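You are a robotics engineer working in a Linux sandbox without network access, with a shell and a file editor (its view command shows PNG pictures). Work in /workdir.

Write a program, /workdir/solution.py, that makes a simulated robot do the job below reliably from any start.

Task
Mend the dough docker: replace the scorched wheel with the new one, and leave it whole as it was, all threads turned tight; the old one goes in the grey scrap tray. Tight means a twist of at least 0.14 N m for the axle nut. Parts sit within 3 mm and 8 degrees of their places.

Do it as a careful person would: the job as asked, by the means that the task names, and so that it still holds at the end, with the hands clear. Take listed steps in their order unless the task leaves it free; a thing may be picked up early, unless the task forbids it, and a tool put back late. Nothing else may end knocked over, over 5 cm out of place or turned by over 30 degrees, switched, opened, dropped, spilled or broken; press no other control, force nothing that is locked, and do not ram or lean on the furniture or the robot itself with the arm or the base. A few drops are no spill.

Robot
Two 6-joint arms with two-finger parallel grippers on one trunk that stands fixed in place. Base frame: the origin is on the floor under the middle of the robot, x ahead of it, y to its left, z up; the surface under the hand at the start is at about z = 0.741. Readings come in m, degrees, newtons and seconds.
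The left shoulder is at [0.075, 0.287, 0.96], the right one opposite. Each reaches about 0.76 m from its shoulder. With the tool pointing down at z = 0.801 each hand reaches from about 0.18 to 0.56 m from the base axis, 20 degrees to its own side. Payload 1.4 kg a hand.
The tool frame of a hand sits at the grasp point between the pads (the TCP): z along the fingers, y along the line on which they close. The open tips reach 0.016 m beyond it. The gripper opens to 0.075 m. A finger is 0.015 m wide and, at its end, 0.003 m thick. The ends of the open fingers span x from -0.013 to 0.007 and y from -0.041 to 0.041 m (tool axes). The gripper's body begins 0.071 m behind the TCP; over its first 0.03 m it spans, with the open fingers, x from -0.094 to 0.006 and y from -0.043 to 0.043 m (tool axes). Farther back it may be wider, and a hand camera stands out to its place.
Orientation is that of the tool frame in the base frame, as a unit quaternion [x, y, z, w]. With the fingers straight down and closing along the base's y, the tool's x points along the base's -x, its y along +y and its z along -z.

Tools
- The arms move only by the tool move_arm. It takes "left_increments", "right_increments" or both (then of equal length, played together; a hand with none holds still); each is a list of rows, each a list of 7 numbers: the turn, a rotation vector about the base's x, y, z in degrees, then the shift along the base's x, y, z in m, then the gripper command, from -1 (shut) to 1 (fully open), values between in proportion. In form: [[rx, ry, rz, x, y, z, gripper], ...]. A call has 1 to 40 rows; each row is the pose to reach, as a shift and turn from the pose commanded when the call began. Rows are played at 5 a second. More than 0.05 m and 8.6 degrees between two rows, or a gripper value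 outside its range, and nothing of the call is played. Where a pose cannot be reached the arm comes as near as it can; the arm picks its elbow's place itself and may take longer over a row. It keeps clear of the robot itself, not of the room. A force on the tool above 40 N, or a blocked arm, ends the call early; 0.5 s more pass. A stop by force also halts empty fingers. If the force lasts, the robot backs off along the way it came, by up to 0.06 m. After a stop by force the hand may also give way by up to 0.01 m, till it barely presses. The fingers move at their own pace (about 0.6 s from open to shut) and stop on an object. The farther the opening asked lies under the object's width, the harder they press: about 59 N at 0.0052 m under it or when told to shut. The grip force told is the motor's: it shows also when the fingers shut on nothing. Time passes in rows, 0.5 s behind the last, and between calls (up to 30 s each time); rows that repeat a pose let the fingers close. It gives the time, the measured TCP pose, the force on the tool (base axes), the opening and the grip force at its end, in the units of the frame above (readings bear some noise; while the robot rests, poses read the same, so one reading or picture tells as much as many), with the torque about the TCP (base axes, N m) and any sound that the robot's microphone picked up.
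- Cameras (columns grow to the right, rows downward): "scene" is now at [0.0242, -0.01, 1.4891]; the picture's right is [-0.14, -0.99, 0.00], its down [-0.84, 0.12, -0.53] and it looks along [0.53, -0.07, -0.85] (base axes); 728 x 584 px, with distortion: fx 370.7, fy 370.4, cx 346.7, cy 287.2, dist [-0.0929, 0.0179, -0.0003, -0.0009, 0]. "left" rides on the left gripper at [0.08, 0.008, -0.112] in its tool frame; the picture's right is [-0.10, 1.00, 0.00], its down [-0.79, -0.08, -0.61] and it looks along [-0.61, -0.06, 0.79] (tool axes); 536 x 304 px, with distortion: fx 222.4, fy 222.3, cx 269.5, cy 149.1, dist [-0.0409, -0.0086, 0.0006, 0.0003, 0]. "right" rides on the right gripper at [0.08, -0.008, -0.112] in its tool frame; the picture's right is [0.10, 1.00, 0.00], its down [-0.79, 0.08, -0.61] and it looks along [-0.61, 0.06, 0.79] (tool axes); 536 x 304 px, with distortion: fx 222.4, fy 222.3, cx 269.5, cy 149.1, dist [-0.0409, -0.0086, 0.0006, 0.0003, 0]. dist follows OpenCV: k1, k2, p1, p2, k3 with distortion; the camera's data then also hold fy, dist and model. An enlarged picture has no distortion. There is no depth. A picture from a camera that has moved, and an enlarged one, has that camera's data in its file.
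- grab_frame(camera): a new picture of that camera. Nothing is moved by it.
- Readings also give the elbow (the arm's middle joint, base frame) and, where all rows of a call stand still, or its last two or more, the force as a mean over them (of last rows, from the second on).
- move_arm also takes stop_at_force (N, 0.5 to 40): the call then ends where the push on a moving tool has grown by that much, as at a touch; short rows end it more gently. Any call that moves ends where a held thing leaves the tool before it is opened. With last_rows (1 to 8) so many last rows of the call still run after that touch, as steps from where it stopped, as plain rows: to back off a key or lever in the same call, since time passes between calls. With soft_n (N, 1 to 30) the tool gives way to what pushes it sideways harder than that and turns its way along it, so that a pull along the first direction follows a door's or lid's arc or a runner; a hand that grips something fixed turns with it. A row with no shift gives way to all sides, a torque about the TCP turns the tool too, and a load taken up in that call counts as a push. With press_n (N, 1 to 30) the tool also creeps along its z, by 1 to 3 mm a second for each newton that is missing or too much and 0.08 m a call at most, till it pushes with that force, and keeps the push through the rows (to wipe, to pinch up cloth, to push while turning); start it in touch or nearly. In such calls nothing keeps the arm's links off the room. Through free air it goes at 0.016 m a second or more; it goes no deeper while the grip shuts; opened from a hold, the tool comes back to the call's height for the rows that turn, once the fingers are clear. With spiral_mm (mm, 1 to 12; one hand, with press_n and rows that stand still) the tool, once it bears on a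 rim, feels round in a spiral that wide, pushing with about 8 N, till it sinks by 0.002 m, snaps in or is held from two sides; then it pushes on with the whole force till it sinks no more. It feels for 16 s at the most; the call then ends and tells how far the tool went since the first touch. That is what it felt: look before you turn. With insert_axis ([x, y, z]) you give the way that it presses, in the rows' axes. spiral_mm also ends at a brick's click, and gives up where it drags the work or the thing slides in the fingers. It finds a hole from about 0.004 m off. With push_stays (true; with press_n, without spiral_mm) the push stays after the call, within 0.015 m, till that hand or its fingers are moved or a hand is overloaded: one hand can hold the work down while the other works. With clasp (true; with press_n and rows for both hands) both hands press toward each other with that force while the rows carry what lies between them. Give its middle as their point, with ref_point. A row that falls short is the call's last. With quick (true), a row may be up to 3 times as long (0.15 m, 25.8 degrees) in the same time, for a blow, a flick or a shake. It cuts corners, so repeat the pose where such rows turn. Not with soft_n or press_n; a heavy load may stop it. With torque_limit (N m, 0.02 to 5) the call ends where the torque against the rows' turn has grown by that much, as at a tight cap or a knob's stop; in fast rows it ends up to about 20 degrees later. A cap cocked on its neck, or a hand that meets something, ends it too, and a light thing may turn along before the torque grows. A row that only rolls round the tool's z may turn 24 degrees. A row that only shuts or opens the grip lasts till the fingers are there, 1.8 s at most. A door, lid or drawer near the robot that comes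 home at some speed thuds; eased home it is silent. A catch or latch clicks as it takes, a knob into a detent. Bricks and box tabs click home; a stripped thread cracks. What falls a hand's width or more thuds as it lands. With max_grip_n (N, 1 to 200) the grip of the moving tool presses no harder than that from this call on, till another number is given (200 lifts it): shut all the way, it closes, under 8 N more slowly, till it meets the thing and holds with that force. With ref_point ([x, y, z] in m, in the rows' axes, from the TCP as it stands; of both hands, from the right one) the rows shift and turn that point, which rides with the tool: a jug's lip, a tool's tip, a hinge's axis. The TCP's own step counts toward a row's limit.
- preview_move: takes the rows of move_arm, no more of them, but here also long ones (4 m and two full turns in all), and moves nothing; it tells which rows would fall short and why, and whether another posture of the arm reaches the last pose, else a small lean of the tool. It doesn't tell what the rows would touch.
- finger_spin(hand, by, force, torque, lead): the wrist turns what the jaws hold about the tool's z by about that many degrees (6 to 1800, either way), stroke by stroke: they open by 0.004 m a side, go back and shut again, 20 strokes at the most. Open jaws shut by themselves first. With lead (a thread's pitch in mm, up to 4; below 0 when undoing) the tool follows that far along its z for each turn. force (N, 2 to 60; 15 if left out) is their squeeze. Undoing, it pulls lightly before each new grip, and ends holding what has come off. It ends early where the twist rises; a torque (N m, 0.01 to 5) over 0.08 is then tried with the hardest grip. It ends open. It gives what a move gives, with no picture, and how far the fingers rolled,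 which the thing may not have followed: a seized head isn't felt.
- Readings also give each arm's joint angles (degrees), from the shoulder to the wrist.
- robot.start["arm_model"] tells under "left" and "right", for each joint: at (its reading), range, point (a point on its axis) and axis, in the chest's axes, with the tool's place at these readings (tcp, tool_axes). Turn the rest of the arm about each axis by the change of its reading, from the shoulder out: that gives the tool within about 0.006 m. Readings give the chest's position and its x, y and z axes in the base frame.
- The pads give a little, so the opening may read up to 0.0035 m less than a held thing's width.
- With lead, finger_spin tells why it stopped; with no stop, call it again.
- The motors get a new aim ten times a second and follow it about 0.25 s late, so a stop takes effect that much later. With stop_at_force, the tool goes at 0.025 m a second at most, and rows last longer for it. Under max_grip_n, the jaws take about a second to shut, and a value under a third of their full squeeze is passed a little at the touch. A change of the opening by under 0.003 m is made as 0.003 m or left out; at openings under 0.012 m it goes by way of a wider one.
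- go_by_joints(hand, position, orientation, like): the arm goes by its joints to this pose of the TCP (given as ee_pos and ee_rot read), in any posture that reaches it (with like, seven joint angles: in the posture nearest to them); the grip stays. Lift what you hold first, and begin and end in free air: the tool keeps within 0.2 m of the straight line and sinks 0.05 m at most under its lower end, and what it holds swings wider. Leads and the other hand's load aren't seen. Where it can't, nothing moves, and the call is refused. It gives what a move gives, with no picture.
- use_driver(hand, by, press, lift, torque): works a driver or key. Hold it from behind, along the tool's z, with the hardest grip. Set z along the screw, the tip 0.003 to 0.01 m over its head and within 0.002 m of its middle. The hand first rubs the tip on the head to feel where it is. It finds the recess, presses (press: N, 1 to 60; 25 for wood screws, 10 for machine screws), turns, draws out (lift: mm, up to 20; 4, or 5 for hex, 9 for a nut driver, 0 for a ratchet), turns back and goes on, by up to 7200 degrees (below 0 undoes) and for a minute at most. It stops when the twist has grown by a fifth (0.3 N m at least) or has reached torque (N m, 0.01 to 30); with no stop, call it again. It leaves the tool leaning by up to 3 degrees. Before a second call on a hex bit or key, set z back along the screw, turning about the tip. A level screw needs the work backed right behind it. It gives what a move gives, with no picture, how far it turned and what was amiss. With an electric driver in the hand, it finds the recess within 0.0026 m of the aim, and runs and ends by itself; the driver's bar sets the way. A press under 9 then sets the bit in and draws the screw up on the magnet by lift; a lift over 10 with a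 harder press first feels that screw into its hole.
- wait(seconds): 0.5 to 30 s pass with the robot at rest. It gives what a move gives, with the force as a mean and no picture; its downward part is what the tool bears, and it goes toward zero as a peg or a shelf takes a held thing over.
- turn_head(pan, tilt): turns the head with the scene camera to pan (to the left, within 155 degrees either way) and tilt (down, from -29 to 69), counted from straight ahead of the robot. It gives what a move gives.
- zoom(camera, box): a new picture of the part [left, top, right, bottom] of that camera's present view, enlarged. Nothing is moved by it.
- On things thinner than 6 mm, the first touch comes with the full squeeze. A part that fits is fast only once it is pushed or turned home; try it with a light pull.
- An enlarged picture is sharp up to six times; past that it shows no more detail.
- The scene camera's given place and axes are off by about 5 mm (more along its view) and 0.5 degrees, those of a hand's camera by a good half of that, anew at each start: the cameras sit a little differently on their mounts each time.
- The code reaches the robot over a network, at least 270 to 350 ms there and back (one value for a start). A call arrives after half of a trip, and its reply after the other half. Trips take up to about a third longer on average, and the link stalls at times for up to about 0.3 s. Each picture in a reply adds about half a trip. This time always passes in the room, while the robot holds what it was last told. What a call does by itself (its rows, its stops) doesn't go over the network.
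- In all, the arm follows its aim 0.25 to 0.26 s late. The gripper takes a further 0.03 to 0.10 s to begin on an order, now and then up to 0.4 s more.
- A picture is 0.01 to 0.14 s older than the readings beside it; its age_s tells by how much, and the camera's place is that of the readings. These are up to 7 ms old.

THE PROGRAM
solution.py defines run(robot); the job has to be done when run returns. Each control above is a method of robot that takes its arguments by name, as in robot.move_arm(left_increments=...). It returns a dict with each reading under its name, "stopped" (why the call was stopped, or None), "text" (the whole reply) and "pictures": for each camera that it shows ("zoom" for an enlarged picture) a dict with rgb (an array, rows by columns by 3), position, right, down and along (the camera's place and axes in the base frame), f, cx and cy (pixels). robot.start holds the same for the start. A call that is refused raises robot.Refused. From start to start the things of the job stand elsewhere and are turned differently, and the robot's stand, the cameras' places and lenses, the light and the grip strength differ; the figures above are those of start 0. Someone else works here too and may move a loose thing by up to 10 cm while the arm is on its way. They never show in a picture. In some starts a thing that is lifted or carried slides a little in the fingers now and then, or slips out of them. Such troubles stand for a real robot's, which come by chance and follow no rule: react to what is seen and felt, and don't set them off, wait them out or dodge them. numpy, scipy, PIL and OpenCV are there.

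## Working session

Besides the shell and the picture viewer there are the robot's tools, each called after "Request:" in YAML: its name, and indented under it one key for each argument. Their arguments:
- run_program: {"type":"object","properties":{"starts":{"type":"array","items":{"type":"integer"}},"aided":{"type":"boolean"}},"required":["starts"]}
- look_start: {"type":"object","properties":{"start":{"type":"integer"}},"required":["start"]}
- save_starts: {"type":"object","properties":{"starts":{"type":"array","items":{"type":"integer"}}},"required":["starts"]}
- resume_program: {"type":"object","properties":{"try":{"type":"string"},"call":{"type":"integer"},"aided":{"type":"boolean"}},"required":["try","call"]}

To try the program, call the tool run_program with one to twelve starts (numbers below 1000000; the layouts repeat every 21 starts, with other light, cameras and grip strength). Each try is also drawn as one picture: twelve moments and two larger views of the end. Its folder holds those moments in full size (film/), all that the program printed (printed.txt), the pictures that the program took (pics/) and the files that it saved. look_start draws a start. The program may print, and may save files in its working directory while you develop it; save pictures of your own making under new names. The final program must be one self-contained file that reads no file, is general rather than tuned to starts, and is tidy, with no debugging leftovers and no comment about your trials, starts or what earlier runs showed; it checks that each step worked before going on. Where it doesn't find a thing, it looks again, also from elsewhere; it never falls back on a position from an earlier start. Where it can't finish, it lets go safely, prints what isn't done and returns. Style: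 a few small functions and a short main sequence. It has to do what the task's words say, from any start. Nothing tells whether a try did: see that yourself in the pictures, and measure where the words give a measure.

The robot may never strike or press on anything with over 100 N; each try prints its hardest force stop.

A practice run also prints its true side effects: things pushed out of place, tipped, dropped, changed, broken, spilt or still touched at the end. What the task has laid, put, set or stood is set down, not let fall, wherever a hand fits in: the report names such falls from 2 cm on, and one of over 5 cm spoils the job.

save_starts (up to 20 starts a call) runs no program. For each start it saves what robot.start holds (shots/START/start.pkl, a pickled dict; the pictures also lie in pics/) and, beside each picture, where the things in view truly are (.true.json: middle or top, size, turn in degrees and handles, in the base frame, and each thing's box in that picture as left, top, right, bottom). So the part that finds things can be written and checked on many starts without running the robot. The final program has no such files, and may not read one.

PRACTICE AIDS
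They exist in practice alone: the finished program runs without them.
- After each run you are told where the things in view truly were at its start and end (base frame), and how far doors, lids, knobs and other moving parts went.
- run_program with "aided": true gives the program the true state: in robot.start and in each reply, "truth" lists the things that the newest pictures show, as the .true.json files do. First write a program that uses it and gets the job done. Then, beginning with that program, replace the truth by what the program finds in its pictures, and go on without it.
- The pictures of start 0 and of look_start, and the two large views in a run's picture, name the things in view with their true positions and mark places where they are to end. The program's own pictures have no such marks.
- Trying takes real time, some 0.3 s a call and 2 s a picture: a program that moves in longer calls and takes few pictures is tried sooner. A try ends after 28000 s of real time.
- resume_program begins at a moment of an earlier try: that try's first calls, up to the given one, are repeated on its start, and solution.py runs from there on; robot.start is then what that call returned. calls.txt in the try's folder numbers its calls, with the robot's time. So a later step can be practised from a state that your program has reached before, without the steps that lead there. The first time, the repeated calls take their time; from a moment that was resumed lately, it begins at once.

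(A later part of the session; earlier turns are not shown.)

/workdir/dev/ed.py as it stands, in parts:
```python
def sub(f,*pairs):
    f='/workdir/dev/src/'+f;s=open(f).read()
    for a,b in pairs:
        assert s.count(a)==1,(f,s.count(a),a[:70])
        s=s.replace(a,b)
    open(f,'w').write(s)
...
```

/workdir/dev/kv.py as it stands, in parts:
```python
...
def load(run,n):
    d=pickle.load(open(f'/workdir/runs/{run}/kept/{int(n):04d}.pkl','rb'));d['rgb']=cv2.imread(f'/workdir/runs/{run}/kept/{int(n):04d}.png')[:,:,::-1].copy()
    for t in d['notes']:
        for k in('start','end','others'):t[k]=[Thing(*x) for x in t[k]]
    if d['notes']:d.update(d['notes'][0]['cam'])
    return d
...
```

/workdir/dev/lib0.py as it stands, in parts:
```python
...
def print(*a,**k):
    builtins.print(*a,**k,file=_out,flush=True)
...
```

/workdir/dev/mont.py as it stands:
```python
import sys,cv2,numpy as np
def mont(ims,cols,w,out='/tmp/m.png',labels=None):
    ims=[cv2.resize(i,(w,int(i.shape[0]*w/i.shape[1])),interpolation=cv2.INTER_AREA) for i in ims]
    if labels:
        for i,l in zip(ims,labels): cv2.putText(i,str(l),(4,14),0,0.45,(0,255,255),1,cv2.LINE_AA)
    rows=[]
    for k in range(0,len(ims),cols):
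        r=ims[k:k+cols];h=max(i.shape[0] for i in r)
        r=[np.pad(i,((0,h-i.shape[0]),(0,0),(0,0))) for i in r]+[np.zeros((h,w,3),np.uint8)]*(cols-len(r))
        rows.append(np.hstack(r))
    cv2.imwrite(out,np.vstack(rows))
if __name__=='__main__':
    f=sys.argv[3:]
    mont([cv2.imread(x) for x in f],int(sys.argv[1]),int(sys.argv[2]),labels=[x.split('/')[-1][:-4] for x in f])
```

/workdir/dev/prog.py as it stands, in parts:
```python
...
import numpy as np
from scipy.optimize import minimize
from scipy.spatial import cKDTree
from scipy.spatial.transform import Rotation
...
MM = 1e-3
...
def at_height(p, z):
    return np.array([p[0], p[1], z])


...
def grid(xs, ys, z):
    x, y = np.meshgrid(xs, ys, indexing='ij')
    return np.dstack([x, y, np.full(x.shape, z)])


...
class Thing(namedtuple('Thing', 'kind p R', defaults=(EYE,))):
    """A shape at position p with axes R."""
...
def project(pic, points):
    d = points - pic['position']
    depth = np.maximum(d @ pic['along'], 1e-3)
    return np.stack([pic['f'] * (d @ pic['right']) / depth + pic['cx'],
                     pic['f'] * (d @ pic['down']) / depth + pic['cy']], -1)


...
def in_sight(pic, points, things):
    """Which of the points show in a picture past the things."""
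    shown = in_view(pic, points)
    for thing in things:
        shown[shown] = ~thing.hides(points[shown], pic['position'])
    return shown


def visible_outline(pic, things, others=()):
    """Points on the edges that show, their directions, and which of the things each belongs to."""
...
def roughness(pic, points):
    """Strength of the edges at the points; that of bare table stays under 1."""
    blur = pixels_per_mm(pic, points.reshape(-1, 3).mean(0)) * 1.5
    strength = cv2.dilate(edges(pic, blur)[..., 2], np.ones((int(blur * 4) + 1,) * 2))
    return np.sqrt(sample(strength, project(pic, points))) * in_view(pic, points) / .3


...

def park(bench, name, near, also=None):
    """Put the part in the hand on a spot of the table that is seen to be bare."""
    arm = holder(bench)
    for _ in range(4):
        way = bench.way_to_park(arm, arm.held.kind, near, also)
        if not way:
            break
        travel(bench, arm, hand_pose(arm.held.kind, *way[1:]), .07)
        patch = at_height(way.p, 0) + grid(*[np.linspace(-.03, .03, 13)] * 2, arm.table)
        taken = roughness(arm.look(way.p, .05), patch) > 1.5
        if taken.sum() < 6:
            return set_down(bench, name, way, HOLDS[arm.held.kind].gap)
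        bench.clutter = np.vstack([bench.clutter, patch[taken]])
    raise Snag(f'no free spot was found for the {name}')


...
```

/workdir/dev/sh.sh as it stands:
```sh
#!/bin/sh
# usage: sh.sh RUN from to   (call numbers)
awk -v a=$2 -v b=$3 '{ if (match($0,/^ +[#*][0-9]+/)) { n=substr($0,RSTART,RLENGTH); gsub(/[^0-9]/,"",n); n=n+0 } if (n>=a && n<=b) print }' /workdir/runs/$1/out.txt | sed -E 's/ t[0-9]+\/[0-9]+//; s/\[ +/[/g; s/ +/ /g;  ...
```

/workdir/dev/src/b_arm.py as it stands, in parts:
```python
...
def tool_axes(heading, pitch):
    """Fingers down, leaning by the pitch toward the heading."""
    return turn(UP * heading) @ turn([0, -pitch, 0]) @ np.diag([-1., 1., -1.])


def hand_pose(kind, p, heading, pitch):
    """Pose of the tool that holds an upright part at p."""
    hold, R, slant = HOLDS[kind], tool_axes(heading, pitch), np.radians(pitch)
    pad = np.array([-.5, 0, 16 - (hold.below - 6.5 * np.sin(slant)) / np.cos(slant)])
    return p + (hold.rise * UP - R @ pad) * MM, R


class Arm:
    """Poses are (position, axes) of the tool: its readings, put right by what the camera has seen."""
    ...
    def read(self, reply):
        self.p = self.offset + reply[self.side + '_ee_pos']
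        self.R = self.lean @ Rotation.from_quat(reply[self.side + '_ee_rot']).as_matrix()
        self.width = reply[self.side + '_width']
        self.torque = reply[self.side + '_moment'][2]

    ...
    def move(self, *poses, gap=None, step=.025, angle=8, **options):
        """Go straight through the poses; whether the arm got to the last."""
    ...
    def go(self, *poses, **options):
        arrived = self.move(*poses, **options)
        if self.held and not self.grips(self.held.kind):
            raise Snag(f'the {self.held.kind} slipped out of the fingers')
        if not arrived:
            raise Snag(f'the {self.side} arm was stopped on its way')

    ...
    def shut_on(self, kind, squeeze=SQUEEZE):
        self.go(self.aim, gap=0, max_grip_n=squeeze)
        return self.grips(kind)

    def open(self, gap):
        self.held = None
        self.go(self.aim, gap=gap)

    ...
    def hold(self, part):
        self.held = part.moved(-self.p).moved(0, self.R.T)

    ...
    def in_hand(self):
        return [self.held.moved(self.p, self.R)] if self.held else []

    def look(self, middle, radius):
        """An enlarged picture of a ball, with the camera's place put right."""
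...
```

```bash
cd /workdir/dev; ./sh.sh 030_start83 336 450 150 | grep -v "lower p\|settle p\|lean\|looks" | sed -E 's/lag \[[^]]*\]//; s/F \[[^]]*\] Mz [-0-9.]+//'; for n in 251 259 311; do ./sh.sh 030_start72 $n $n 230 | head -1; done;  ./sh.sh 030_start70 340 340 300 | head -1
```

```text
PRINT Snag: the right arm was stopped on its way.
 way way_into_tray wheel ('right', '[671.7 -122.8 760.1]', 'swing 6', 38, '[9.5 30.0]')
 #340 r rise p [592.7 -152.6 950.1]  h15  w 53.0 
 #341 r travel p [626.0 -142.3 955.5]  h22  w 53.0 
 #342 r travel p [664.4 -128.5 825.5]  h22  w 53.0 
 SIDE scrap tray 0.661 -0.122 0.754 y-105 t0
 #358 r open p [672.0 -122.3 759.4]  h22  w 60.1 
 TRUE scorched wheel 0.675 -0.119 0.749 y-132 t0
 #359 r rise p [666.0 -124.1 788.0]  h22  w 60.1 
 *360 see_loose wheel score 0.53 fit 0.58 p [679.1 -119.7 748.3] tilt [-0.2 -0.3] yaw 18
== 8 put_on (6, 'new wheel') call 360 t663 real 1916s cpu 60s
 way way_to_take wheel ('left', '[572.7 200.2 752.3]', 'swing 24', 30, '[17.4 30.0]')
 #362 r rise p [626.4 -131.1 949.8]  h22  w 60.1 
 #363 r step_aside p [271.8 -480.1 995.9]  h-40  w 60.1 
 #364 l travel p [564.4 199.6 959.0]  h13  w 67.9 
 #365 l travel p [565.6 198.7 807.1]  h13  w 67.9 
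 *366 see_loose wheel score 0.15 fit 0.02 p [587.7 167.0 694.9] tilt [0.2 3.1] yaw 30
 #367 l rise p [566.0 199.1 952.9]  h13  w 67.9 
 #368 l step_aside p [273.5 479.6 996.0]  h40  w 67.9 
 TRUE new wheel 0.583 0.151 0.745 y-151 t0
 *371 find_part wheel score 0.38 fit 0.50 p [578.8 145.5 752.1] tilt [0.1 0.1] yaw -1
 way way_to_take wheel None
 way way_to_take wheel ('left', '[578.8 145.5 752.1]', 'swing -3', 15, '[13.4 16.2]')
 #373 l travel p [536.8 156.7 953.8]  h-19  w 67.9 
 #374 l travel p [577.4 146.5 806.5]  h-20  w 67.9 
 *375 see_loose wheel score 0.57 fit 0.54 p [582.3 149.3 749.6] tilt [0.4 -1.3] yaw 27
 *375 see_loose wheel score 0.55 fit 0.54 p [582.1 149.3 749.8] tilt [0.5 -1.4] yaw 27
 way way_to_take wheel ('left', '[582.7 148.0 749.6]', 'swing -6', 15, '[16.2 13.6]')
 #377 l travel p [580.5 149.1 798.5]  h-22  w 67.9 
 *378 see_loose wheel score 0.54 fit 0.54 p [583.2 148.6 750.9] tilt [-0.1 0.0] yaw 27
 *378 see_loose wheel score 0.56 fit 0.54 p [583.3 148.6 750.9] tilt [-0.1 0.0] yaw 27
 #383 l shut_on p [579.9 151.6 763.1]  h-22  w 52.3 
 #384 l rise p [576.3 151.6 781.8]  h-22  w 52.3 
 way way_to_take wheel ('left', '[320.0 40.0 752.1]', 'swing 0', 30, '[25.0 30.0]')
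 way way_to_park wheel ('left', '[320.0 40.0 752.1]', 'swing 0', 15, '[25.0 30.0]')
 #387 l rise p [531.8 158.8 949.6]  h-22  w 52.3 
 #388 l travel p [316.1 43.0 953.8]  h-45  w 52.3 
 #389 l travel p [316.6 43.2 832.0]  h-45  w 52.3 
 rough max 8.61 n>1.5: 11
 way way_to_take wheel ('left', '[280.0 180.0 752.1]', 'swing -30', 30, '[25.0 30.0]')
 way way_to_park wheel ('left', '[280.0 180.0 752.1]', 'swing -25', 15, '[25.0 30.0]')
 #393 l rise p [316.7 43.5 952.3]  h-45  w 52.3 
 #394 l travel p [278.2 181.8 955.7]  h-54  w 52.3 
 #395 l travel p [277.0 184.6 831.4]  h-54  w 52.3 
 rough max 9.24 n>1.5: 16
 way way_to_take wheel ('left', '[300.0 -80.0 752.1]', 'swing -12', 30, '[25.0 28.2]')
 way way_to_park wheel ('left', '[300.0 -80.0 752.1]', 'swing 0', 15, '[25.0 30.0]')
 #399 l rise p [277.4 184.3 953.4]  h-54  w 52.3 
 #400 l travel p [298.4 -75.4 958.3]  h-57  w 52.3 
 #401 l travel p [296.9 -75.6 836.2]  h-58  w 52.3 
 rough max 6.66 n>1.5: 7
 way way_to_take wheel ('left', '[260.0 80.0 752.1]', 'swing -21', 30, '[25.0 6.4]')
 way way_to_park wheel ('left', '[260.0 80.0 752.1]', 'swing -25', 15, '[25.0 11.4]')
 #405 l rise p [296.6 -75.5 953.7]  h-58  w 52.3 
 #406 l travel p [258.0 83.6 955.6]  h-73  w 52.3 
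 #407 l travel p [259.9 84.9 833.5]  h-73  w 52.3 
 rough max 5.49 n>1.5: 7
PRINT Snag: no free spot was found for the new wheel.
 way way_to_take wheel ('left', '[380.0 340.0 752.1]', 'swing 0', 30, '[25.0 30.0]')
 way way_to_park wheel ('left', '[380.0 340.0 752.1]', 'swing 0', 15, '[25.0 30.0]')
 #411 l rise p [260.1 84.6 954.0]  h-72  w 52.3 
 #412 l travel p [374.8 339.6 954.8]  h6  w 52.3 
 #413 l travel p [376.5 339.9 833.4]  h6  w 52.3 
 rough max 3.63 n>1.5: 5
 #425 l open p [378.9 336.5 760.3]  h6  w 68.3 
 TRUE new wheel 0.385 0.336 0.745 y-123 t0
 #426 l rise p [374.5 336.2 798.1]  h6  w 68.3 
 *427 see_loose wheel score 0.56 fit 0.62 p [381.0 342.1 748.8] tilt [0.4 -1.3] yaw 25
 way way_to_take wheel ('left', '[381.4 341.0 748.7]', 'swing 0', 30, '[25.0 30.0]')
 #429 l rise p [375.0 336.9 953.1]  h7  w 68.3 
 #430 l travel p [373.9 339.7 956.3]  h7  w 68.3 
 #431 l travel p [373.1 340.7 800.9]  h7  w 68.3 
 *432 see_loose wheel score 0.52 fit 0.57 p [380.5 341.0 751.4] tilt [0.3 -0.2] yaw 25
 *432 see_loose wheel score 0.54 fit 0.58 p [380.5 341.0 751.4] tilt [0.3 -0.2] yaw 25
 #435 l shut_on p [373.5 340.6 763.6]  h7  w 52.3 
 #436 l rise p [370.5 340.2 785.7]  h7  w 52.3 
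 #437 l rise p [371.1 339.5 951.3]  h7  w 52.3 
 #438 l travel p [488.6 127.6 958.2]  h-22  w 52.3 
 #439 l travel p [488.2 127.6 948.5]  h-22  w 52.3 
 *440 see_axle wheel score 0.60 fit 0.71 p [497.4 123.4 935.5] tilt [-1.3 0.4] yaw -4
 *440 see_axle wheel score 0.59 fit 0.71 p [497.4 123.4 935.5] tilt [-1.3 0.4] yaw -4
 *441 see_axle spacer score 0.58 fit 0.60 p [499.4 117.3 833.8] tilt [-1.5 1.4] yaw 107
 *443 see_axle wheel score 0.63 fit 0.71 p [496.1 120.3 930.3] tilt [0.3 -0.3] yaw -5
 *443 see_axle wheel score 0.62 fit 0.71 p [496.1 120.3 930.3] tilt [0.3 -0.3] yaw -5
 *444 see_axle spacer score 0.55 fit 0.58 p [496.9 120.0 833.0] tilt [-0.2 0.2] yaw 134
 #251 l shut_on p [484.7 122.3 861.1] lag [0.0 0.0 0.0] h-23 F [0.6 0.2 -0.1] Mz 0.03 w 24.0 ['stopped in row 1 (left hand): the held thing left the tool; the commanded pose is now the measured one']
 #259 l shut_on p [485.7 120.8 861.5] lag [0.0 0.0 0.0] h-23 F [0.9 0.2 1.0] Mz 0.00 w 23.5 ['stopped in row 1 (left hand): the held thing left the tool; the commanded pose is now the measured one']
 #311 l lower p [467.4 -191.0 764.6] lag [0.0 0.0 0.0] h-25 F [-1.1 0.2 2.2] Mz -0.01 w 53.0 ['left hand out of reach, approached as far as the arm can: row 1 (row 1: the arm is stretched; short by 0.004 m and 0.0 degrees)']
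 #340 r lower p [620.6 -73.9 771.0] lag [0.0 0.0 0.0] h22 F [-0.7 -0.3 0.1] Mz 0.00 w 51.9 ['right hand out of reach, approached as far as the arm can: row 1 (row 1: the arm is stretched; short by 0.004 m and 0.0 degrees)']
```

```bash
cd /workdir/dev; f(){ ./sh.sh $@ 170 | grep -v "lean\|looks" | sed -E 's/ Mz [-0-9.]+//'; }; f 030_start80 286 301; f 030_start72 329 338; f 030_start77 251 266; cat > t34.py <<'E'
from kv import *
ims=[]
for a in sys.argv[2:]:
    s,n=a.split(':');p=load(sys.argv[1]+'_start'+s,n)
    im=np.ascontiguousarray(p['rgb'][:,:,::-1])
    for t in p['notes'][:1]:
        P,*_=visible_outline(p,t['end'],t['others'])
        for u in project(p,P):cv2.circle(im,tuple(int(x) for x in u),0,(0,255,0),-1)
    k=400/max(im.shape[:2]);im=cv2.resize(im,None,fx=k,fy=k);im=np.pad(im,((0,401-im.shape[0]),(0,401-im.shape[1]),(0,0)))[:400,:400].copy()
    cv2.putText(im,a,(5,20),0,.6,(0,255,255),2);ims.append(im)
mont(ims,3,400)
E
python3 t34.py 030 83:390 83:396 80:295 72:333 83:371 73:13
```

```text
 #286 l lower p [687.9 97.6 779.6] lag [0.9 0.2 2.1] h-43 F [-6.6 1.5 0.9] w 52.6 
 #287 l lower p [688.9 94.3 779.9] lag [0.6 3.2 -2.2] h-43 F [6.6 -1.8 -1.6] w 52.6 
 #288 l lower p [689.4 96.6 776.2] lag [0.1 0.9 -1.0] h-42 F [-2.3 0.3 1.0] w 52.6 
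 #289 l lower p [690.7 96.7 775.6] lag [-1.9 1.6 -4.4] h-42 F [2.9 -0.8 0.4] w 52.6 
 #290 l lower p [690.1 95.6 774.1] lag [-1.3 2.7 -5.4] h-43 F [0.8 -0.4 1.7] w 52.6 
 #291 l lower p [690.0 94.0 774.8] lag [-2.6 6.0 -10.1] h-43 F [-1.7 -0.2 0.5] w 52.6 
 #292 l lower p [690.9 93.9 773.5] lag [-2.9 2.1 -5.7] h-43 F [-2.1 1.4 0.4] w 52.6 
 #293 l open p [691.6 94.2 774.0] lag [-3.6 1.8 -6.2] h-42 F [-2.9 0.7 0.9] w 59.6 
 TRUE scorched wheel 0.697 0.088 0.753 y-108 t0
 SIDE scrap tray 0.704 0.073 0.758 y-81 t0
 #294 l rise p [686.5 95.4 806.8] lag [1.5 0.6 10.0] h-42 F [0.2 0.4 0.3] w 59.6 
 *295 see_loose wheel score 0.42 fit 0.22 p [695.7 69.4 769.7] tilt [0.1 2.0] yaw 22
 *295 see_loose wheel score 0.31 fit 0.23 p [700.7 71.4 764.8] tilt [-0.3 0.3] yaw 33
 #296 l rise p [652.5 91.2 949.0] lag [-0.5 0.8 8.3] h-42 F [-1.9 0.3 -1.6] w 59.6 
 #297 l step_aside p [271.1 476.8 999.0] lag [-1.1 3.2 1.0] h40 F [-1.7 -2.2 -1.7] w 59.6 
 TRUE scorched wheel 0.695 0.088 0.753 y-108 t0
 *301 find_part wheel score 0.56 fit 0.64 p [705.1 97.6 750.9] tilt [-0.4 -0.3] yaw 12
== 8 put_on (6, 'new wheel') call 301 t576 real 1892s cpu 78s
 way way_to_take wheel ('left', '[442.0 446.3 751.5]', 'swing 0', 30, '[25.0 30.0]')
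 #329 l lower p [459.4 -204.6 765.7] lag [1.6 4.9 -6.8] h-20 F [4.5 -6.4 0.0] w 53.0 
 SIDE scrap tray 0.483 -0.209 0.746 y-108 t0
 #330 l lower p [458.9 -206.1 764.5] lag [2.1 3.5 -2.6] h-21 F [-2.5 3.8 1.5] w 53.0 
 #331 l open p [458.9 -206.3 764.8] lag [2.1 3.7 -2.9] h-20 F [-0.1 0.9 -0.1] w 60.0 
 TRUE scorched wheel 0.472 -0.211 0.741 y-82 t0
 #332 l rise p [456.3 -201.9 794.1] lag [4.7 -0.7 14.8] h-21 F [-0.2 1.4 -0.2] w 60.0 
 *333 see_loose wheel score 0.34 fit 0.32 p [464.8 -224.2 757.6] tilt [1.1 -0.6] yaw 21
 *333 see_loose wheel score 0.35 fit 0.29 p [463.0 -227.0 758.0] tilt [1.6 -0.7] yaw 40
 #334 l rise p [445.6 -180.1 939.9] lag [7.4 1.5 11.7] h-21 F [-1.1 3.1 -0.7] w 60.0 
 #335 l step_aside p [263.8 478.3 994.0] lag [6.2 1.7 6.0] h39 F [-3.4 -2.5 -1.8] w 60.0 
 TRUE spacer 0.324 0.099 0.737 y-121 t0
 #251 l lower p [512.9 99.0 856.9] lag [-1.1 -1.9 -2.9] h-24 F [-1.6 0.9 -0.2] w 40.0 
 #252 l shut_on p [513.6 98.4 857.2] lag [-1.8 -1.3 -3.2] h-25 F [-2.3 0.5 0.3] w 23.7 
 #253 l rise p [511.5 98.5 940.8] lag [0.3 -1.4 7.3] h-25 F [-0.5 0.6 -0.5] w 23.7 
 way way_to_park spacer ('left', '[340.0 80.0 741.6]', 'swing 0', 30, '[25.0 30.0]')
 #255 l travel p [333.2 87.2 946.3] lag [0.7 -2.4 1.8] h-38 F [2.3 -1.2 1.0] w 23.7 
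 #256 l travel p [334.9 87.1 833.6] lag [0.0 0.0 0.0] h-38 F [-1.5 0.3 0.8] w 0.0 ['heard: thud', 'stopped in row 9 (left hand): the held thing left the tool; the
PRINT Snag: the spacer slipped out of the fingers.
 #257 l open p [334.8 86.7 833.8] lag [0.1 0.4 -0.2] h-38 F [-0.1 -0.2 0.4] w 16.0 
 TRUE spacer 0.346 0.081 0.931 y-113 t2
 #258 l rise p [334.8 87.0 943.6] lag [0.1 0.1 4.5] h-38 F [-1.9 3.1 -0.9] w 16.0 
 #259 l travel p [512.6 97.0 948.8] lag [-0.2 1.8 -0.7] h-25 F [4.2 -2.7 1.6] w 39.0 
 #260 l travel p [511.7 97.6 940.9] lag [0.7 1.2 -0.4] h-25 F [0.4 -1.0 0.2] w 39.0 
 *261 see_axle wheel score 0.55 fit 0.63 p [520.3 96.2 833.0] tilt [0.1 -0.1] yaw 51
 *261 see_axle wheel score 0.43 fit 0.49 p [520.3 96.2 833.0] tilt [0.1 -0.1] yaw 51
 *261 see_axle wheel score 0.44 fit 0.49 p [520.3 96.2 832.9] tilt [0.1 -0.1] yaw 51
 lift None
 #262 l rise p [511.1 97.8 945.1] lag [1.3 1.0 3.0] h-25 F [-0.6 -0.3 -0.9] w 39.0 
 #263 l step_aside p [269.2 479.2 998.7] lag [0.8 0.8 1.3] h40 F [-0.7 -2.0 -0.3] w 39.0 
 *266 find_part spacer score 0.96 fit 0.96 p [350.6 76.6 741.3] tilt [0.2 -0.0] yaw 0
== 6 take_off (6, 'scorched wheel') call 266 t543 real 1763s cpu 53s
```

View /tmp/m.png

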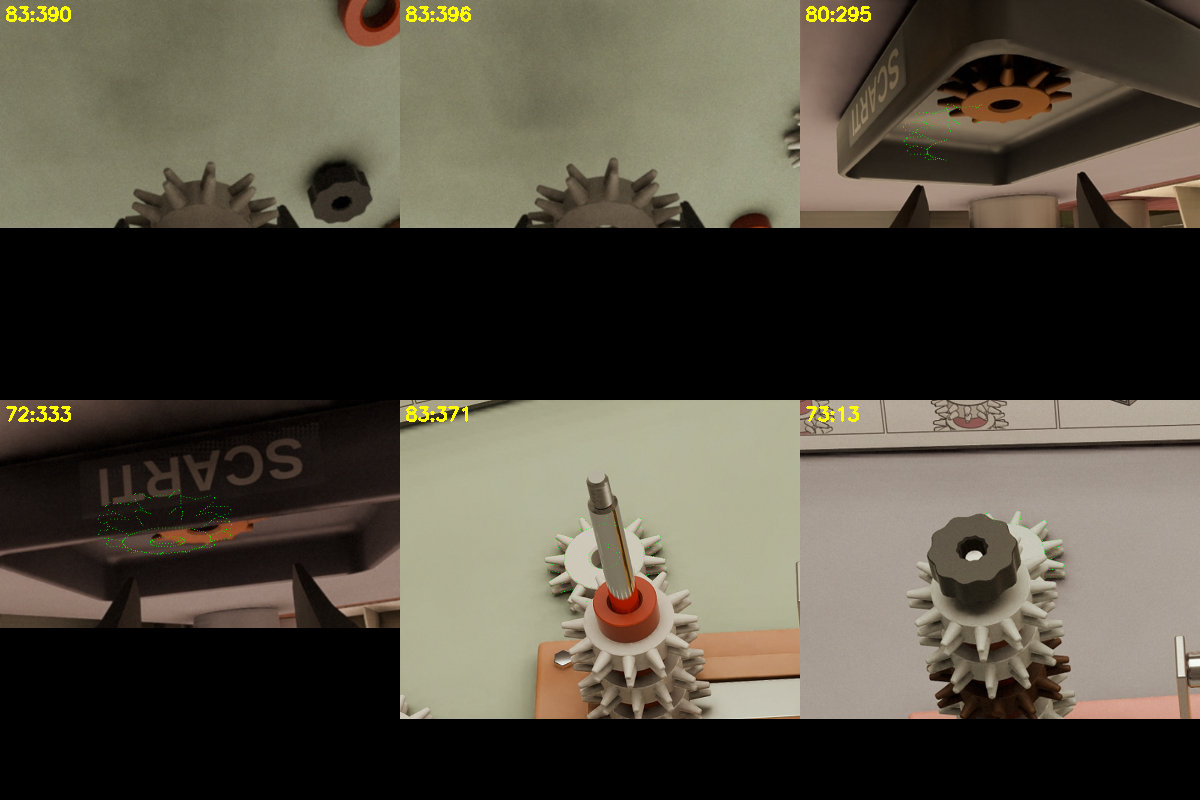

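```bash
cd /workdir/dev; python3 - <<'E'
from ed import *
sub('a_vision.py',("from scipy.optimize import minimize\n","from scipy.ndimage import binary_erosion\nfrom scipy.optimize import minimize\n"))
sub('b_arm.py',("        self.go(self.aim, gap=0, max_grip_n=squeeze)\n","        self.move(self.aim, gap=0, max_grip_n=squeeze)\n"))
sub('e_work.py',('''def park(bench, name''','''def see_clutter(arm, p):
    """The points about a place where the hand camera shows the table not to be bare."""
    pic, patch = arm.look(p, .05), at_height(p, 0) + grid(*[np.linspace(-.04, .04, 17)] * 2, arm.table)
    clear = binary_erosion(in_sight(pic, patch, arm.in_hand() + arm.fingers()), np.ones((5, 5)))
    return patch[clear & (roughness(pic, patch) > 1.5)]


def park(bench, name'''),
('''        patch = at_height(way.p, 0) + grid(*[np.linspace(-.03, .03, 13)] * 2, arm.table)
        taken = roughness(arm.look(way.p, .05), patch) > 1.5
        if taken.sum() < 6:
''','''        clutter = see_clutter(arm, way.p)
        if len(clutter) < 6:
'''),("[bench.clutter, patch[taken]]","[bench.clutter, clutter]"))
E
./build.sh; cat > t35.py <<'E'
from kv import *
# the bare-table test on stored pictures, with the hand rebuilt from the log
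class A:
    fingers=Arm.fingers;in_hand=Arm.in_hand;hold=Arm.hold;width=.0523;table=.745
for n,spot,p,h in((390,(320,40),(316.6,43.2,832),-45),(396,(280,180),(277,184.6,831.4),-54),(402,(300,-80),(296.9,-75.6,836.2),-58)):
    a=A();pic=load('030_start83',n);a.look=lambda *_:pic;a.p,a.R=hand_pose('wheel',np.zeros(3),h,15);a.hold(Thing('wheel',np.zeros(3)));a.p=np.array(p)*MM
    print(n,len(see_clutter(a,np.array([*spot,752])*MM)))
a=A();pic=load('030_start83',390);a.look=lambda *_:pic;a.p,a.R=np.array((316.6,43.2,832))*MM,tool_axes(-45,15);a.held=None
ray=pic['along']+pic['right']*(.845*pic['rgb'].shape[1]-pic['cx'])/pic['f']+pic['down']*(.84*pic['rgb'].shape[0]-pic['cy'])/pic['f']
print('on the nut',len(see_clutter(a,pic['position']+ray*(.752-pic['position'][2])/ray[2])))
E
python3 t35.py; cp prog.py ../solution.py; cp -r src src_031; awk 'length>120' ../solution.py; python3 - <<'E'
import ast,re
s=open('/workdir/solution.py').read();t=ast.parse(s)
names=[n.name for n in ast.walk(t) if isinstance(n,(ast.FunctionDef,ast.ClassDef))]+[x.id for n in t.body if isinstance(n,ast.Assign) for y in n.targets for x in ast.walk(y) if isinstance(x,ast.Name)]+[a.asname or a.name for n in t.body if isinstance(n,(ast.Import,ast.ImportFrom)) for a in n.names]
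print('unused',[n for n in names if len(re.findall(r'\b%s\b'%n,s))<2], len(s.split('\n')), re.findall(r'truth|pickle|[^.f] open\(',s))
E
```

```text
390 0
396 4
402 0
on the nut 80
unused ['run'] 1404 []
```

Request:
run_program:
  starts: [84,85,86,88,89,91,92,94,98,101,103,104]

```text
start 84: the program ran to its end; ended at 1309 s after 682 calls; force stops 0; side effects: none; picture: runs/031_start84/film.png
truly, at the start (base frame, m): spiked wheel middle [0.496, 0.028, 0.767], turned -92.0 degrees; spiked wheel middle [0.496, 0.028, 0.791], turned -92.0 degrees; spiked wheel middle [0.496, 0.028, 0.814], turned -92.0 degrees; new wheel middle [0.469, 0.225, 0.747], turned 34.0 degrees; spiked wheel middle [0.496, 0.028, 0.862], turned -92.0 degrees; spiked wheel middle [0.496, 0.028, 0.886], turned -92.0 degrees; axle nut middle [0.496, 0.028, 0.905], turned -106.0 degrees; scorched wheel middle [0.496, 0.028, 0.838], turned -92.0 degrees; grey scrap tray top [0.378, -0.296, 0.745], turned -96.0 degrees; docker frame middle [0.493, -0.063, 0.831], turned -92.0 degrees; scrap tray middle [0.378, -0.296, 0.756], turned -96.0 degrees; docker leaflet middle [0.699, 0.052, 0.874], turned -95.0 degrees
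truly, at the end (base frame, m): spiked wheel middle [0.496, 0.028, 0.767], turned -92.0 degrees; spacer middle [0.496, 0.028, 0.779], turned -92.0 degrees; spiked wheel middle [0.496, 0.028, 0.791], turned -92.0 degrees; spiked wheel middle [0.496, 0.028, 0.814], turned -92.0 degrees; new wheel middle [0.496, 0.029, 0.838], turned 12.0 degrees; spiked wheel middle [0.496, 0.029, 0.862], turned -108.0 degrees; spiked wheel middle [0.496, 0.029, 0.886], turned -93.0 degrees; axle nut middle [0.496, 0.028, 0.904], turned 56.0 degrees; scorched wheel middle [0.382, -0.297, 0.751], turned -117.0 degrees; grey scrap tray top [0.377, -0.296, 0.745], turned -97.0 degrees; scrap tray middle [0.377, -0.296, 0.756], turned -97.0 degrees
The docker is mended.

start 85: the program ran to its end; ended at 1346 s after 725 calls; force stops 0; side effects: none; picture: runs/031_start85/film.png
truly, at the start (base frame, m): spiked wheel middle [0.504, 0.026, 0.769], turned -103.0 degrees; spiked wheel middle [0.504, 0.026, 0.792], turned -103.0 degrees; spiked wheel middle [0.504, 0.026, 0.816], turned -103.0 degrees; new wheel middle [0.402, 0.107, 0.749], turned -163.0 degrees; spiked wheel middle [0.504, 0.026, 0.864], turned -103.0 degrees; spiked wheel middle [0.504, 0.026, 0.888], turned -103.0 degrees; axle nut middle [0.504, 0.026, 0.906], turned -103.0 degrees; scorched wheel middle [0.504, 0.026, 0.84], turned -103.0 degrees; grey scrap tray top [0.538, -0.324, 0.747], turned -119.0 degrees; docker frame middle [0.484, -0.063, 0.833], turned -103.0 degrees; scrap tray middle [0.538, -0.324, 0.758], turned -119.0 degrees
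truly, at the end (base frame, m): spiked wheel middle [0.503, 0.025, 0.769], turned -103.0 degrees; spiked wheel middle [0.503, 0.025, 0.793], turned -103.0 degrees; spiked wheel middle [0.503, 0.025, 0.816], turned -103.0 degrees; new wheel middle [0.504, 0.026, 0.84], turned -154.0 degrees; spiked wheel middle [0.504, 0.025, 0.864], turned -107.0 degrees; spiked wheel middle [0.504, 0.025, 0.888], turned -129.0 degrees; axle nut middle [0.504, 0.025, 0.906], turned 60.0 degrees; scorched wheel middle [0.538, -0.325, 0.753], turned 150.0 degrees; grey scrap tray top [0.538, -0.324, 0.747], turned -119.0 degrees; scrap tray middle [0.538, -0.324, 0.758], turned -119.0 degrees
The docker is mended.

start 86: the program ran to its end; ended at 1253 s after 675 calls; force stops 0; side effects: none; picture: runs/031_start86/film.png
truly, at the start (base frame, m): spiked wheel middle [0.505, 0.076, 0.771], turned -100.0 degrees; spacer middle [0.505, 0.076, 0.783], turned -100.0 degrees; spiked wheel middle [0.505, 0.076, 0.795], turned -100.0 degrees; spacer middle [0.505, 0.076, 0.807], turned -100.0 degrees; spiked wheel middle [0.505, 0.076, 0.818], turned -100.0 degrees; spacer middle [0.505, 0.076, 0.83], turned -100.0 degrees; new wheel middle [0.452, 0.359, 0.751], turned -28.0 degrees; spacer middle [0.505, 0.076, 0.854], turned -100.0 degrees; spiked wheel middle [0.505, 0.076, 0.866], turned -100.0 degrees; spacer middle [0.505, 0.076, 0.878], turned -100.0 degrees; spiked wheel middle [0.505, 0.076, 0.89], turned -100.0 degrees; axle nut middle [0.505, 0.076, 0.91], turned -144.0 degrees; scorched wheel middle [0.505, 0.076, 0.842], turned -100.0 degrees; grey scrap tray top [0.477, -0.29, 0.749], turned -82.0 degrees; scrap tray middle [0.477, -0.29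, 0.76], turned -82.0 degrees; docker frame middle [0.489, -0.013, 0.835], turned -100.0 degrees
truly, at the end (base frame, m): spiked wheel middle [0.505, 0.077, 0.771], turned -101.0 degrees; spiked wheel middle [0.505, 0.077, 0.795], turned -101.0 degrees; spiked wheel middle [0.505, 0.077, 0.818], turned -101.0 degrees; new wheel middle [0.505, 0.077, 0.842], turned -75.0 degrees; spiked wheel middle [0.504, 0.077, 0.866], turned -104.0 degrees; spiked wheel middle [0.505, 0.077, 0.89], turned -102.0 degrees; axle nut middle [0.505, 0.077, 0.908], turned 18.0 degrees; scorched wheel middle [0.479, -0.296, 0.755], turned -179.0 degrees; grey scrap tray top [0.48, -0.292, 0.749], turned -82.0 degrees; scrap tray middle [0.48, -0.292, 0.76], turned -82.0 degrees
The docker is mended.

start 88: the program ran to its end; ended at 1264 s after 667 calls; force stops 0; side effects: none; picture: runs/031_start88/film.png
truly, at the start (base frame, m): spiked wheel middle [0.476, 0.077, 0.762], turned -90.0 degrees; spiked wheel middle [0.476, 0.077, 0.786], turned -90.0 degrees; spiked wheel middle [0.476, 0.077, 0.809], turned -90.0 degrees; new wheel middle [0.445, 0.319, 0.742], turned 83.0 degrees; spiked wheel middle [0.476, 0.077, 0.857], turned -90.0 degrees; spiked wheel middle [0.476, 0.077, 0.881], turned -90.0 degrees; axle nut middle [0.476, 0.077, 0.9], turned 145.0 degrees; scorched wheel middle [0.476, 0.077, 0.833], turned -90.0 degrees; grey scrap tray top [0.407, -0.231, 0.74], turned -62.0 degrees; docker frame middle [0.476, -0.014, 0.826], turned -90.0 degrees; scrap tray middle [0.407, -0.231, 0.751], turned -62.0 degrees
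truly, at the end (base frame, m): spiked wheel middle [0.476, 0.076, 0.762], turned -91.0 degrees; spiked wheel middle [0.476, 0.076, 0.786], turned -91.0 degrees; spiked wheel middle [0.476, 0.076, 0.809], turned -91.0 degrees; new wheel middle [0.476, 0.076, 0.833], turned 45.0 degrees; spiked wheel middle [0.476, 0.076, 0.857], turned -99.0 degrees; spiked wheel middle [0.476, 0.077, 0.881], turned -82.0 degrees; axle nut middle [0.476, 0.076, 0.899], turned -61.0 degrees; scorched wheel middle [0.393, -0.201, 0.746], turned -124.0 degrees; grey scrap tray top [0.408, -0.231, 0.74], turned -62.0 degrees; scrap tray middle [0.408, -0.231, 0.751], turned -62.0 degrees
Snag: the left arm was stopped on its way.
The docker is mended.

start 89: the program ran to its end; ended at 1314 s after 700 calls; force stops 0; side effects: none; picture: runs/031_start89/film.png
truly, at the start (base frame, m): spiked wheel middle [0.535, 0.144, 0.765], turned -97.0 degrees; spacer middle [0.535, 0.144, 0.777], turned -97.0 degrees; spiked wheel middle [0.535, 0.144, 0.789], turned -97.0 degrees; spacer middle [0.535, 0.144, 0.801], turned -97.0 degrees; spiked wheel middle [0.535, 0.144, 0.813], turned -97.0 degrees; spacer middle [0.535, 0.144, 0.825], turned -97.0 degrees; new wheel middle [0.621, 0.134, 0.745], turned -121.0 degrees; spacer middle [0.535, 0.144, 0.849], turned -97.0 degrees; spiked wheel middle [0.535, 0.144, 0.86], turned -97.0 degrees; spacer middle [0.535, 0.144, 0.872], turned -97.0 degrees; spiked wheel middle [0.535, 0.144, 0.884], turned -97.0 degrees; axle nut middle [0.535, 0.144, 0.902], turned -97.0 degrees; scorched wheel middle [0.535, 0.144, 0.837], turned -97.0 degrees; grey scrap tray top [0.453, -0.179, 0.743], turned -122.0 degrees; scrap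 tray middle [0.453, -0.179, 0.754], turned -122.0 degrees; docker frame middle [0.524, 0.054, 0.829], turned -97.0 degrees
truly, at the end (base frame, m): spiked wheel middle [0.535, 0.143, 0.765], turned -98.0 degrees; spiked wheel middle [0.535, 0.143, 0.789], turned -98.0 degrees; spiked wheel middle [0.535, 0.143, 0.813], turned -98.0 degrees; new wheel middle [0.535, 0.143, 0.837], turned -108.0 degrees; spiked wheel middle [0.535, 0.143, 0.86], turned -97.0 degrees; spiked wheel middle [0.535, 0.143, 0.884], turned -83.0 degrees; axle nut middle [0.535, 0.143, 0.902], turned 55.0 degrees; scorched wheel middle [0.439, -0.173, 0.749], turned -112.0 degrees; grey scrap tray top [0.453, -0.179, 0.743], turned -122.0 degrees; scrap tray middle [0.453, -0.179, 0.754], turned -122.0 degrees
Snag: the wheel slipped out of the fingers.
The docker is mended.

start 91: the program ran to its end; ended at 1335 s after 719 calls; force stops 0; side effects: none; picture: runs/031_start91/film.png
truly, at the start (base frame, m): spiked wheel middle [0.456, 0.136, 0.764], turned -79.0 degrees; spiked wheel middle [0.456, 0.136, 0.788], turned -79.0 degrees; spiked wheel middle [0.456, 0.136, 0.812], turned -79.0 degrees; new wheel middle [0.557, 0.089, 0.745], turned 123.0 degrees; spiked wheel middle [0.456, 0.136, 0.86], turned -79.0 degrees; spiked wheel middle [0.456, 0.136, 0.884], turned -79.0 degrees; axle nut middle [0.456, 0.136, 0.901], turned -79.0 degrees; scorched wheel middle [0.456, 0.136, 0.836], turned -79.0 degrees; grey scrap tray top [0.627, -0.084, 0.743], turned -106.0 degrees; docker frame middle [0.473, 0.047, 0.828], turned -79.0 degrees
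truly, at the end (base frame, m): spiked wheel middle [0.456, 0.135, 0.764], turned -76.0 degrees; spiked wheel middle [0.456, 0.135, 0.788], turned -76.0 degrees; spiked wheel middle [0.456, 0.135, 0.812], turned -76.0 degrees; new wheel middle [0.456, 0.136, 0.836], turned 176.0 degrees; spiked wheel middle [0.456, 0.136, 0.86], turned -74.0 degrees; spiked wheel middle [0.456, 0.136, 0.884], turned -79.0 degrees; axle nut middle [0.456, 0.135, 0.901], turned 58.0 degrees; scorched wheel middle [0.624, -0.088, 0.749], turned -113.0 degrees; grey scrap tray top [0.63, -0.082, 0.743], turned -107.0 degrees
The docker is mended.

start 92: the program ran to its end; ended at 1238 s after 661 calls; force stops 0; side effects: none; picture: runs/031_start92/film.png
truly, at the start (base frame, m): spiked wheel middle [0.442, 0.272, 0.773], turned -82.0 degrees; spacer middle [0.442, 0.272, 0.785], turned -82.0 degrees; spiked wheel middle [0.442, 0.272, 0.797], turned -82.0 degrees; spacer middle [0.442, 0.272, 0.809], turned -82.0 degrees; spiked wheel middle [0.442, 0.272, 0.821], turned -82.0 degrees; spacer middle [0.442, 0.272, 0.833], turned -82.0 degrees; new wheel middle [0.342, 0.093, 0.753], turned -69.0 degrees; spacer middle [0.442, 0.272, 0.856], turned -82.0 degrees; spiked wheel middle [0.442, 0.272, 0.868], turned -82.0 degrees; spacer middle [0.442, 0.272, 0.88], turned -82.0 degrees; spiked wheel middle [0.442, 0.272, 0.892], turned -82.0 degrees; axle nut middle [0.442, 0.272, 0.91], turned -82.0 degrees; scorched wheel middle [0.442, 0.272, 0.845], turned -82.0 degrees; grey scrap tray top [0.561, -0.059, 0.751], turned -92.0 degrees; docker frame middle [0.455, 0.182, 0.837], turned -82.0 degrees; scrap tray middle [0.561, -0.059, 0.762], turned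 -92.0 degrees
truly, at the end (base frame, m): spiked wheel middle [0.442, 0.272, 0.773], turned -82.0 degrees; spiked wheel middle [0.442, 0.272, 0.797], turned -82.0 degrees; spiked wheel middle [0.442, 0.272, 0.821], turned -82.0 degrees; new wheel middle [0.441, 0.272, 0.845], turned -39.0 degrees; spacer middle [0.441, 0.271, 0.856], turned -82.0 degrees; spiked wheel middle [0.441, 0.271, 0.868], turned -79.0 degrees; spacer middle [0.441, 0.272, 0.88], turned -81.0 degrees; spiked wheel middle [0.441, 0.271, 0.892], turned -83.0 degrees; axle nut middle [0.442, 0.272, 0.91], turned 67.0 degrees; scorched wheel middle [0.551, -0.042, 0.757], turned -83.0 degrees; grey scrap tray top [0.562, -0.059, 0.751], turned -92.0 degrees; docker frame middle [0.455, 0.182, 0.837], turned -82.0 degrees
The docker is mended.

start 94: the program ran to its end; ended at 1295 s after 680 calls; force stops 0; side effects: none; picture: runs/031_start94/film.png
truly, at the start (base frame, m): spiked wheel middle [0.468, 0.119, 0.763], turned -86.0 degrees; spacer middle [0.468, 0.119, 0.775], turned -86.0 degrees; spiked wheel middle [0.468, 0.119, 0.787], turned -86.0 degrees; spacer middle [0.468, 0.119, 0.799], turned -86.0 degrees; spiked wheel middle [0.468, 0.119, 0.811], turned -86.0 degrees; spacer middle [0.468, 0.119, 0.823], turned -86.0 degrees; new wheel middle [0.586, 0.137, 0.743], turned 51.0 degrees; spacer middle [0.468, 0.119, 0.847], turned -86.0 degrees; spiked wheel middle [0.468, 0.119, 0.859], turned -86.0 degrees; spacer middle [0.468, 0.119, 0.871], turned -86.0 degrees; spiked wheel middle [0.468, 0.119, 0.883], turned -86.0 degrees; axle nut middle [0.468, 0.119, 0.901], turned -115.0 degrees; scorched wheel middle [0.468, 0.119, 0.835], turned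 -86.0 degrees; grey scrap tray top [0.62, -0.191, 0.741], turned -72.0 degrees; scrap tray middle [0.62, -0.191, 0.752], turned -72.0 degrees; docker frame middle [0.475, 0.029, 0.827], turned -86.0 degrees
truly, at the end (base frame, m): spiked wheel middle [0.468, 0.119, 0.763], turned -85.0 degrees; spiked wheel middle [0.468, 0.119, 0.787], turned -85.0 degrees; spiked wheel middle [0.468, 0.119, 0.811], turned -85.0 degrees; new wheel middle [0.467, 0.119, 0.835], turned 53.0 degrees; spiked wheel middle [0.467, 0.119, 0.859], turned -88.0 degrees; spiked wheel middle [0.467, 0.119, 0.883], turned -86.0 degrees; axle nut middle [0.468, 0.119, 0.9], turned 42.0 degrees; scorched wheel middle [0.612, -0.194, 0.747], turned -140.0 degrees; grey scrap tray top [0.62, -0.191, 0.741], turned -72.0 degrees
The docker is mended.

start 98: the program ran to its end; ended at 1239 s after 652 calls; force stops 0; side effects: none; picture: runs/031_start98/film.png
truly, at the start (base frame, m): spiked wheel middle [0.526, 0.089, 0.759], turned -99.0 degrees; spiked wheel middle [0.526, 0.089, 0.782], turned -99.0 degrees; spiked wheel middle [0.526, 0.089, 0.806], turned -99.0 degrees; new wheel middle [0.446, 0.072, 0.739], turned -144.0 degrees; spiked wheel middle [0.526, 0.089, 0.854], turned -99.0 degrees; spiked wheel middle [0.526, 0.089, 0.878], turned -99.0 degrees; axle nut middle [0.526, 0.089, 0.897], turned -157.0 degrees; scorched wheel middle [0.526, 0.089, 0.83], turned -99.0 degrees; grey scrap tray top [0.36, -0.224, 0.737], turned -87.0 degrees; scrap tray middle [0.36, -0.224, 0.748], turned -87.0 degrees; docker frame middle [0.511, 0.0, 0.823], turned -99.0 degrees
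truly, at the end (base frame, m): spiked wheel middle [0.525, 0.089, 0.759], turned -99.0 degrees; spiked wheel middle [0.525, 0.089, 0.782], turned -99.0 degrees; spiked wheel middle [0.525, 0.089, 0.806], turned -99.0 degrees; new wheel middle [0.525, 0.089, 0.83], turned -160.0 degrees; spiked wheel middle [0.525, 0.089, 0.854], turned -100.0 degrees; spiked wheel middle [0.526, 0.089, 0.878], turned -91.0 degrees; axle nut middle [0.525, 0.089, 0.895], turned 5.0 degrees; scorched wheel middle [0.356, -0.227, 0.743], turned -159.0 degrees; grey scrap tray top [0.357, -0.225, 0.737], turned -86.0 degrees; scrap tray middle [0.357, -0.225, 0.748], turned -86.0 degrees
The docker is mended.

start 101: the program ran to its end; ended at 1299 s after 676 calls; force stops 0; side effects: none; picture: runs/031_start101/film.png
truly, at the start (base frame, m): spiked wheel middle [0.539, 0.232, 0.769], turned -78.0 degrees; spacer middle [0.539, 0.232, 0.781], turned -78.0 degrees; spiked wheel middle [0.539, 0.232, 0.793], turned -78.0 degrees; spacer middle [0.539, 0.232, 0.805], turned -78.0 degrees; spiked wheel middle [0.539, 0.232, 0.817], turned -78.0 degrees; spacer middle [0.539, 0.232, 0.829], turned -78.0 degrees; new wheel middle [0.438, 0.44, 0.749], turned 44.0 degrees; spacer middle [0.539, 0.232, 0.853], turned -78.0 degrees; spiked wheel middle [0.539, 0.232, 0.865], turned -78.0 degrees; spacer middle [0.539, 0.232, 0.877], turned -78.0 degrees; spiked wheel middle [0.539, 0.232, 0.889], turned -78.0 degrees; axle nut middle [0.539, 0.232, 0.907], turned 107.0 degrees; scorched wheel middle [0.539, 0.232, 0.841], turned -78.0 degrees; grey scrap tray top [0.708, 0.074, 0.747], turned -81.0 degrees; docker frame middle [0.558, 0.143, 0.833], turned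 -78.0 degrees
truly, at the end (base frame, m): spiked wheel middle [0.539, 0.231, 0.769], turned -78.0 degrees; spiked wheel middle [0.539, 0.231, 0.793], turned -78.0 degrees; spiked wheel middle [0.539, 0.231, 0.817], turned -78.0 degrees; new wheel middle [0.539, 0.231, 0.841], turned 2.0 degrees; spiked wheel middle [0.538, 0.231, 0.865], turned -78.0 degrees; spiked wheel middle [0.539, 0.231, 0.889], turned -93.0 degrees; axle nut middle [0.539, 0.231, 0.906], turned -84.0 degrees; scorched wheel middle [0.694, 0.087, 0.753], turned -112.0 degrees; grey scrap tray top [0.703, 0.073, 0.747], turned -80.0 degrees
The docker is mended.

start 103: the program ran to its end; ended at 1232 s after 676 calls; force stops 0; side effects: none; picture: runs/031_start103/film.png
truly, at the start (base frame, m): spiked wheel middle [0.442, 0.251, 0.768], turned -82.0 degrees; spacer middle [0.442, 0.251, 0.78], turned -82.0 degrees; spiked wheel middle [0.442, 0.251, 0.792], turned -82.0 degrees; spacer middle [0.442, 0.251, 0.804], turned -82.0 degrees; spiked wheel middle [0.442, 0.251, 0.816], turned -82.0 degrees; spacer middle [0.442, 0.251, 0.828], turned -82.0 degrees; new wheel middle [0.263, 0.268, 0.748], turned 133.0 degrees; spacer middle [0.442, 0.251, 0.851], turned -82.0 degrees; spiked wheel middle [0.442, 0.251, 0.863], turned -82.0 degrees; spacer middle [0.442, 0.251, 0.875], turned -82.0 degrees; spiked wheel middle [0.442, 0.251, 0.887], turned -82.0 degrees; axle nut middle [0.442, 0.251, 0.905], turned 20.0 degrees; scorched wheel middle [0.442, 0.251, 0.839], turned -82.0 degrees; grey scrap tray top [0.561, -0.075, 0.746], turned -79.0 degrees; docker frame middle [0.454, 0.161, 0.832], turned -82.0 degrees; scrap tray middle [0.561, -0.075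, 0.757], turned -79.0 degrees
truly, at the end (base frame, m): spiked wheel middle [0.442, 0.25, 0.768], turned -81.0 degrees; spiked wheel middle [0.442, 0.25, 0.792], turned -81.0 degrees; spiked wheel middle [0.442, 0.25, 0.816], turned -81.0 degrees; new wheel middle [0.442, 0.25, 0.839], turned -171.0 degrees; spiked wheel middle [0.442, 0.25, 0.863], turned -82.0 degrees; spiked wheel middle [0.442, 0.25, 0.887], turned -91.0 degrees; axle nut middle [0.442, 0.25, 0.905], turned 173.0 degrees; scorched wheel middle [0.578, -0.08, 0.752], turned -104.0 degrees; grey scrap tray top [0.561, -0.075, 0.746], turned -79.0 degrees; docker frame middle [0.454, 0.16, 0.832], turned -83.0 degrees
The docker is mended.

start 104: the program ran to its end; ended at 1346 s after 715 calls; force stops 0; side effects: none; picture: runs/031_start104/film.png
truly, at the start (base frame, m): spiked wheel middle [0.501, 0.124, 0.765], turned -87.0 degrees; spacer middle [0.501, 0.124, 0.777], turned -87.0 degrees; spiked wheel middle [0.501, 0.124, 0.789], turned -87.0 degrees; spacer middle [0.501, 0.124, 0.801], turned -87.0 degrees; spiked wheel middle [0.501, 0.124, 0.813], turned -87.0 degrees; spacer middle [0.501, 0.124, 0.825], turned -87.0 degrees; new wheel middle [0.578, 0.206, 0.745], turned -145.0 degrees; spacer middle [0.501, 0.124, 0.848], turned -87.0 degrees; spiked wheel middle [0.501, 0.124, 0.86], turned -87.0 degrees; spacer middle [0.501, 0.124, 0.872], turned -87.0 degrees; spiked wheel middle [0.501, 0.124, 0.884], turned -87.0 degrees; axle nut middle [0.501, 0.124, 0.902], turned -87.0 degrees; scorched wheel middle [0.501, 0.124, 0.837], turned -87.0 degrees; grey scrap tray top [0.659, -0.122, 0.743], turned -105.0 degrees; docker frame middle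 [0.506, 0.033, 0.829], turned -87.0 degrees; scrap tray middle [0.659, -0.122, 0.754], turned -105.0 degrees
truly, at the end (base frame, m): spiked wheel middle [0.501, 0.123, 0.765], turned -86.0 degrees; spiked wheel middle [0.501, 0.123, 0.789], turned -86.0 degrees; spiked wheel middle [0.501, 0.123, 0.813], turned -86.0 degrees; new wheel middle [0.501, 0.123, 0.837], turned 180.0 degrees; spiked wheel middle [0.501, 0.123, 0.86], turned -81.0 degrees; spiked wheel middle [0.501, 0.124, 0.884], turned -97.0 degrees; axle nut middle [0.501, 0.124, 0.902], turned 72.0 degrees; scorched wheel middle [0.662, -0.136, 0.749], turned -139.0 degrees; grey scrap tray top [0.658, -0.122, 0.743], turned -104.0 degrees
The docker is mended.
```

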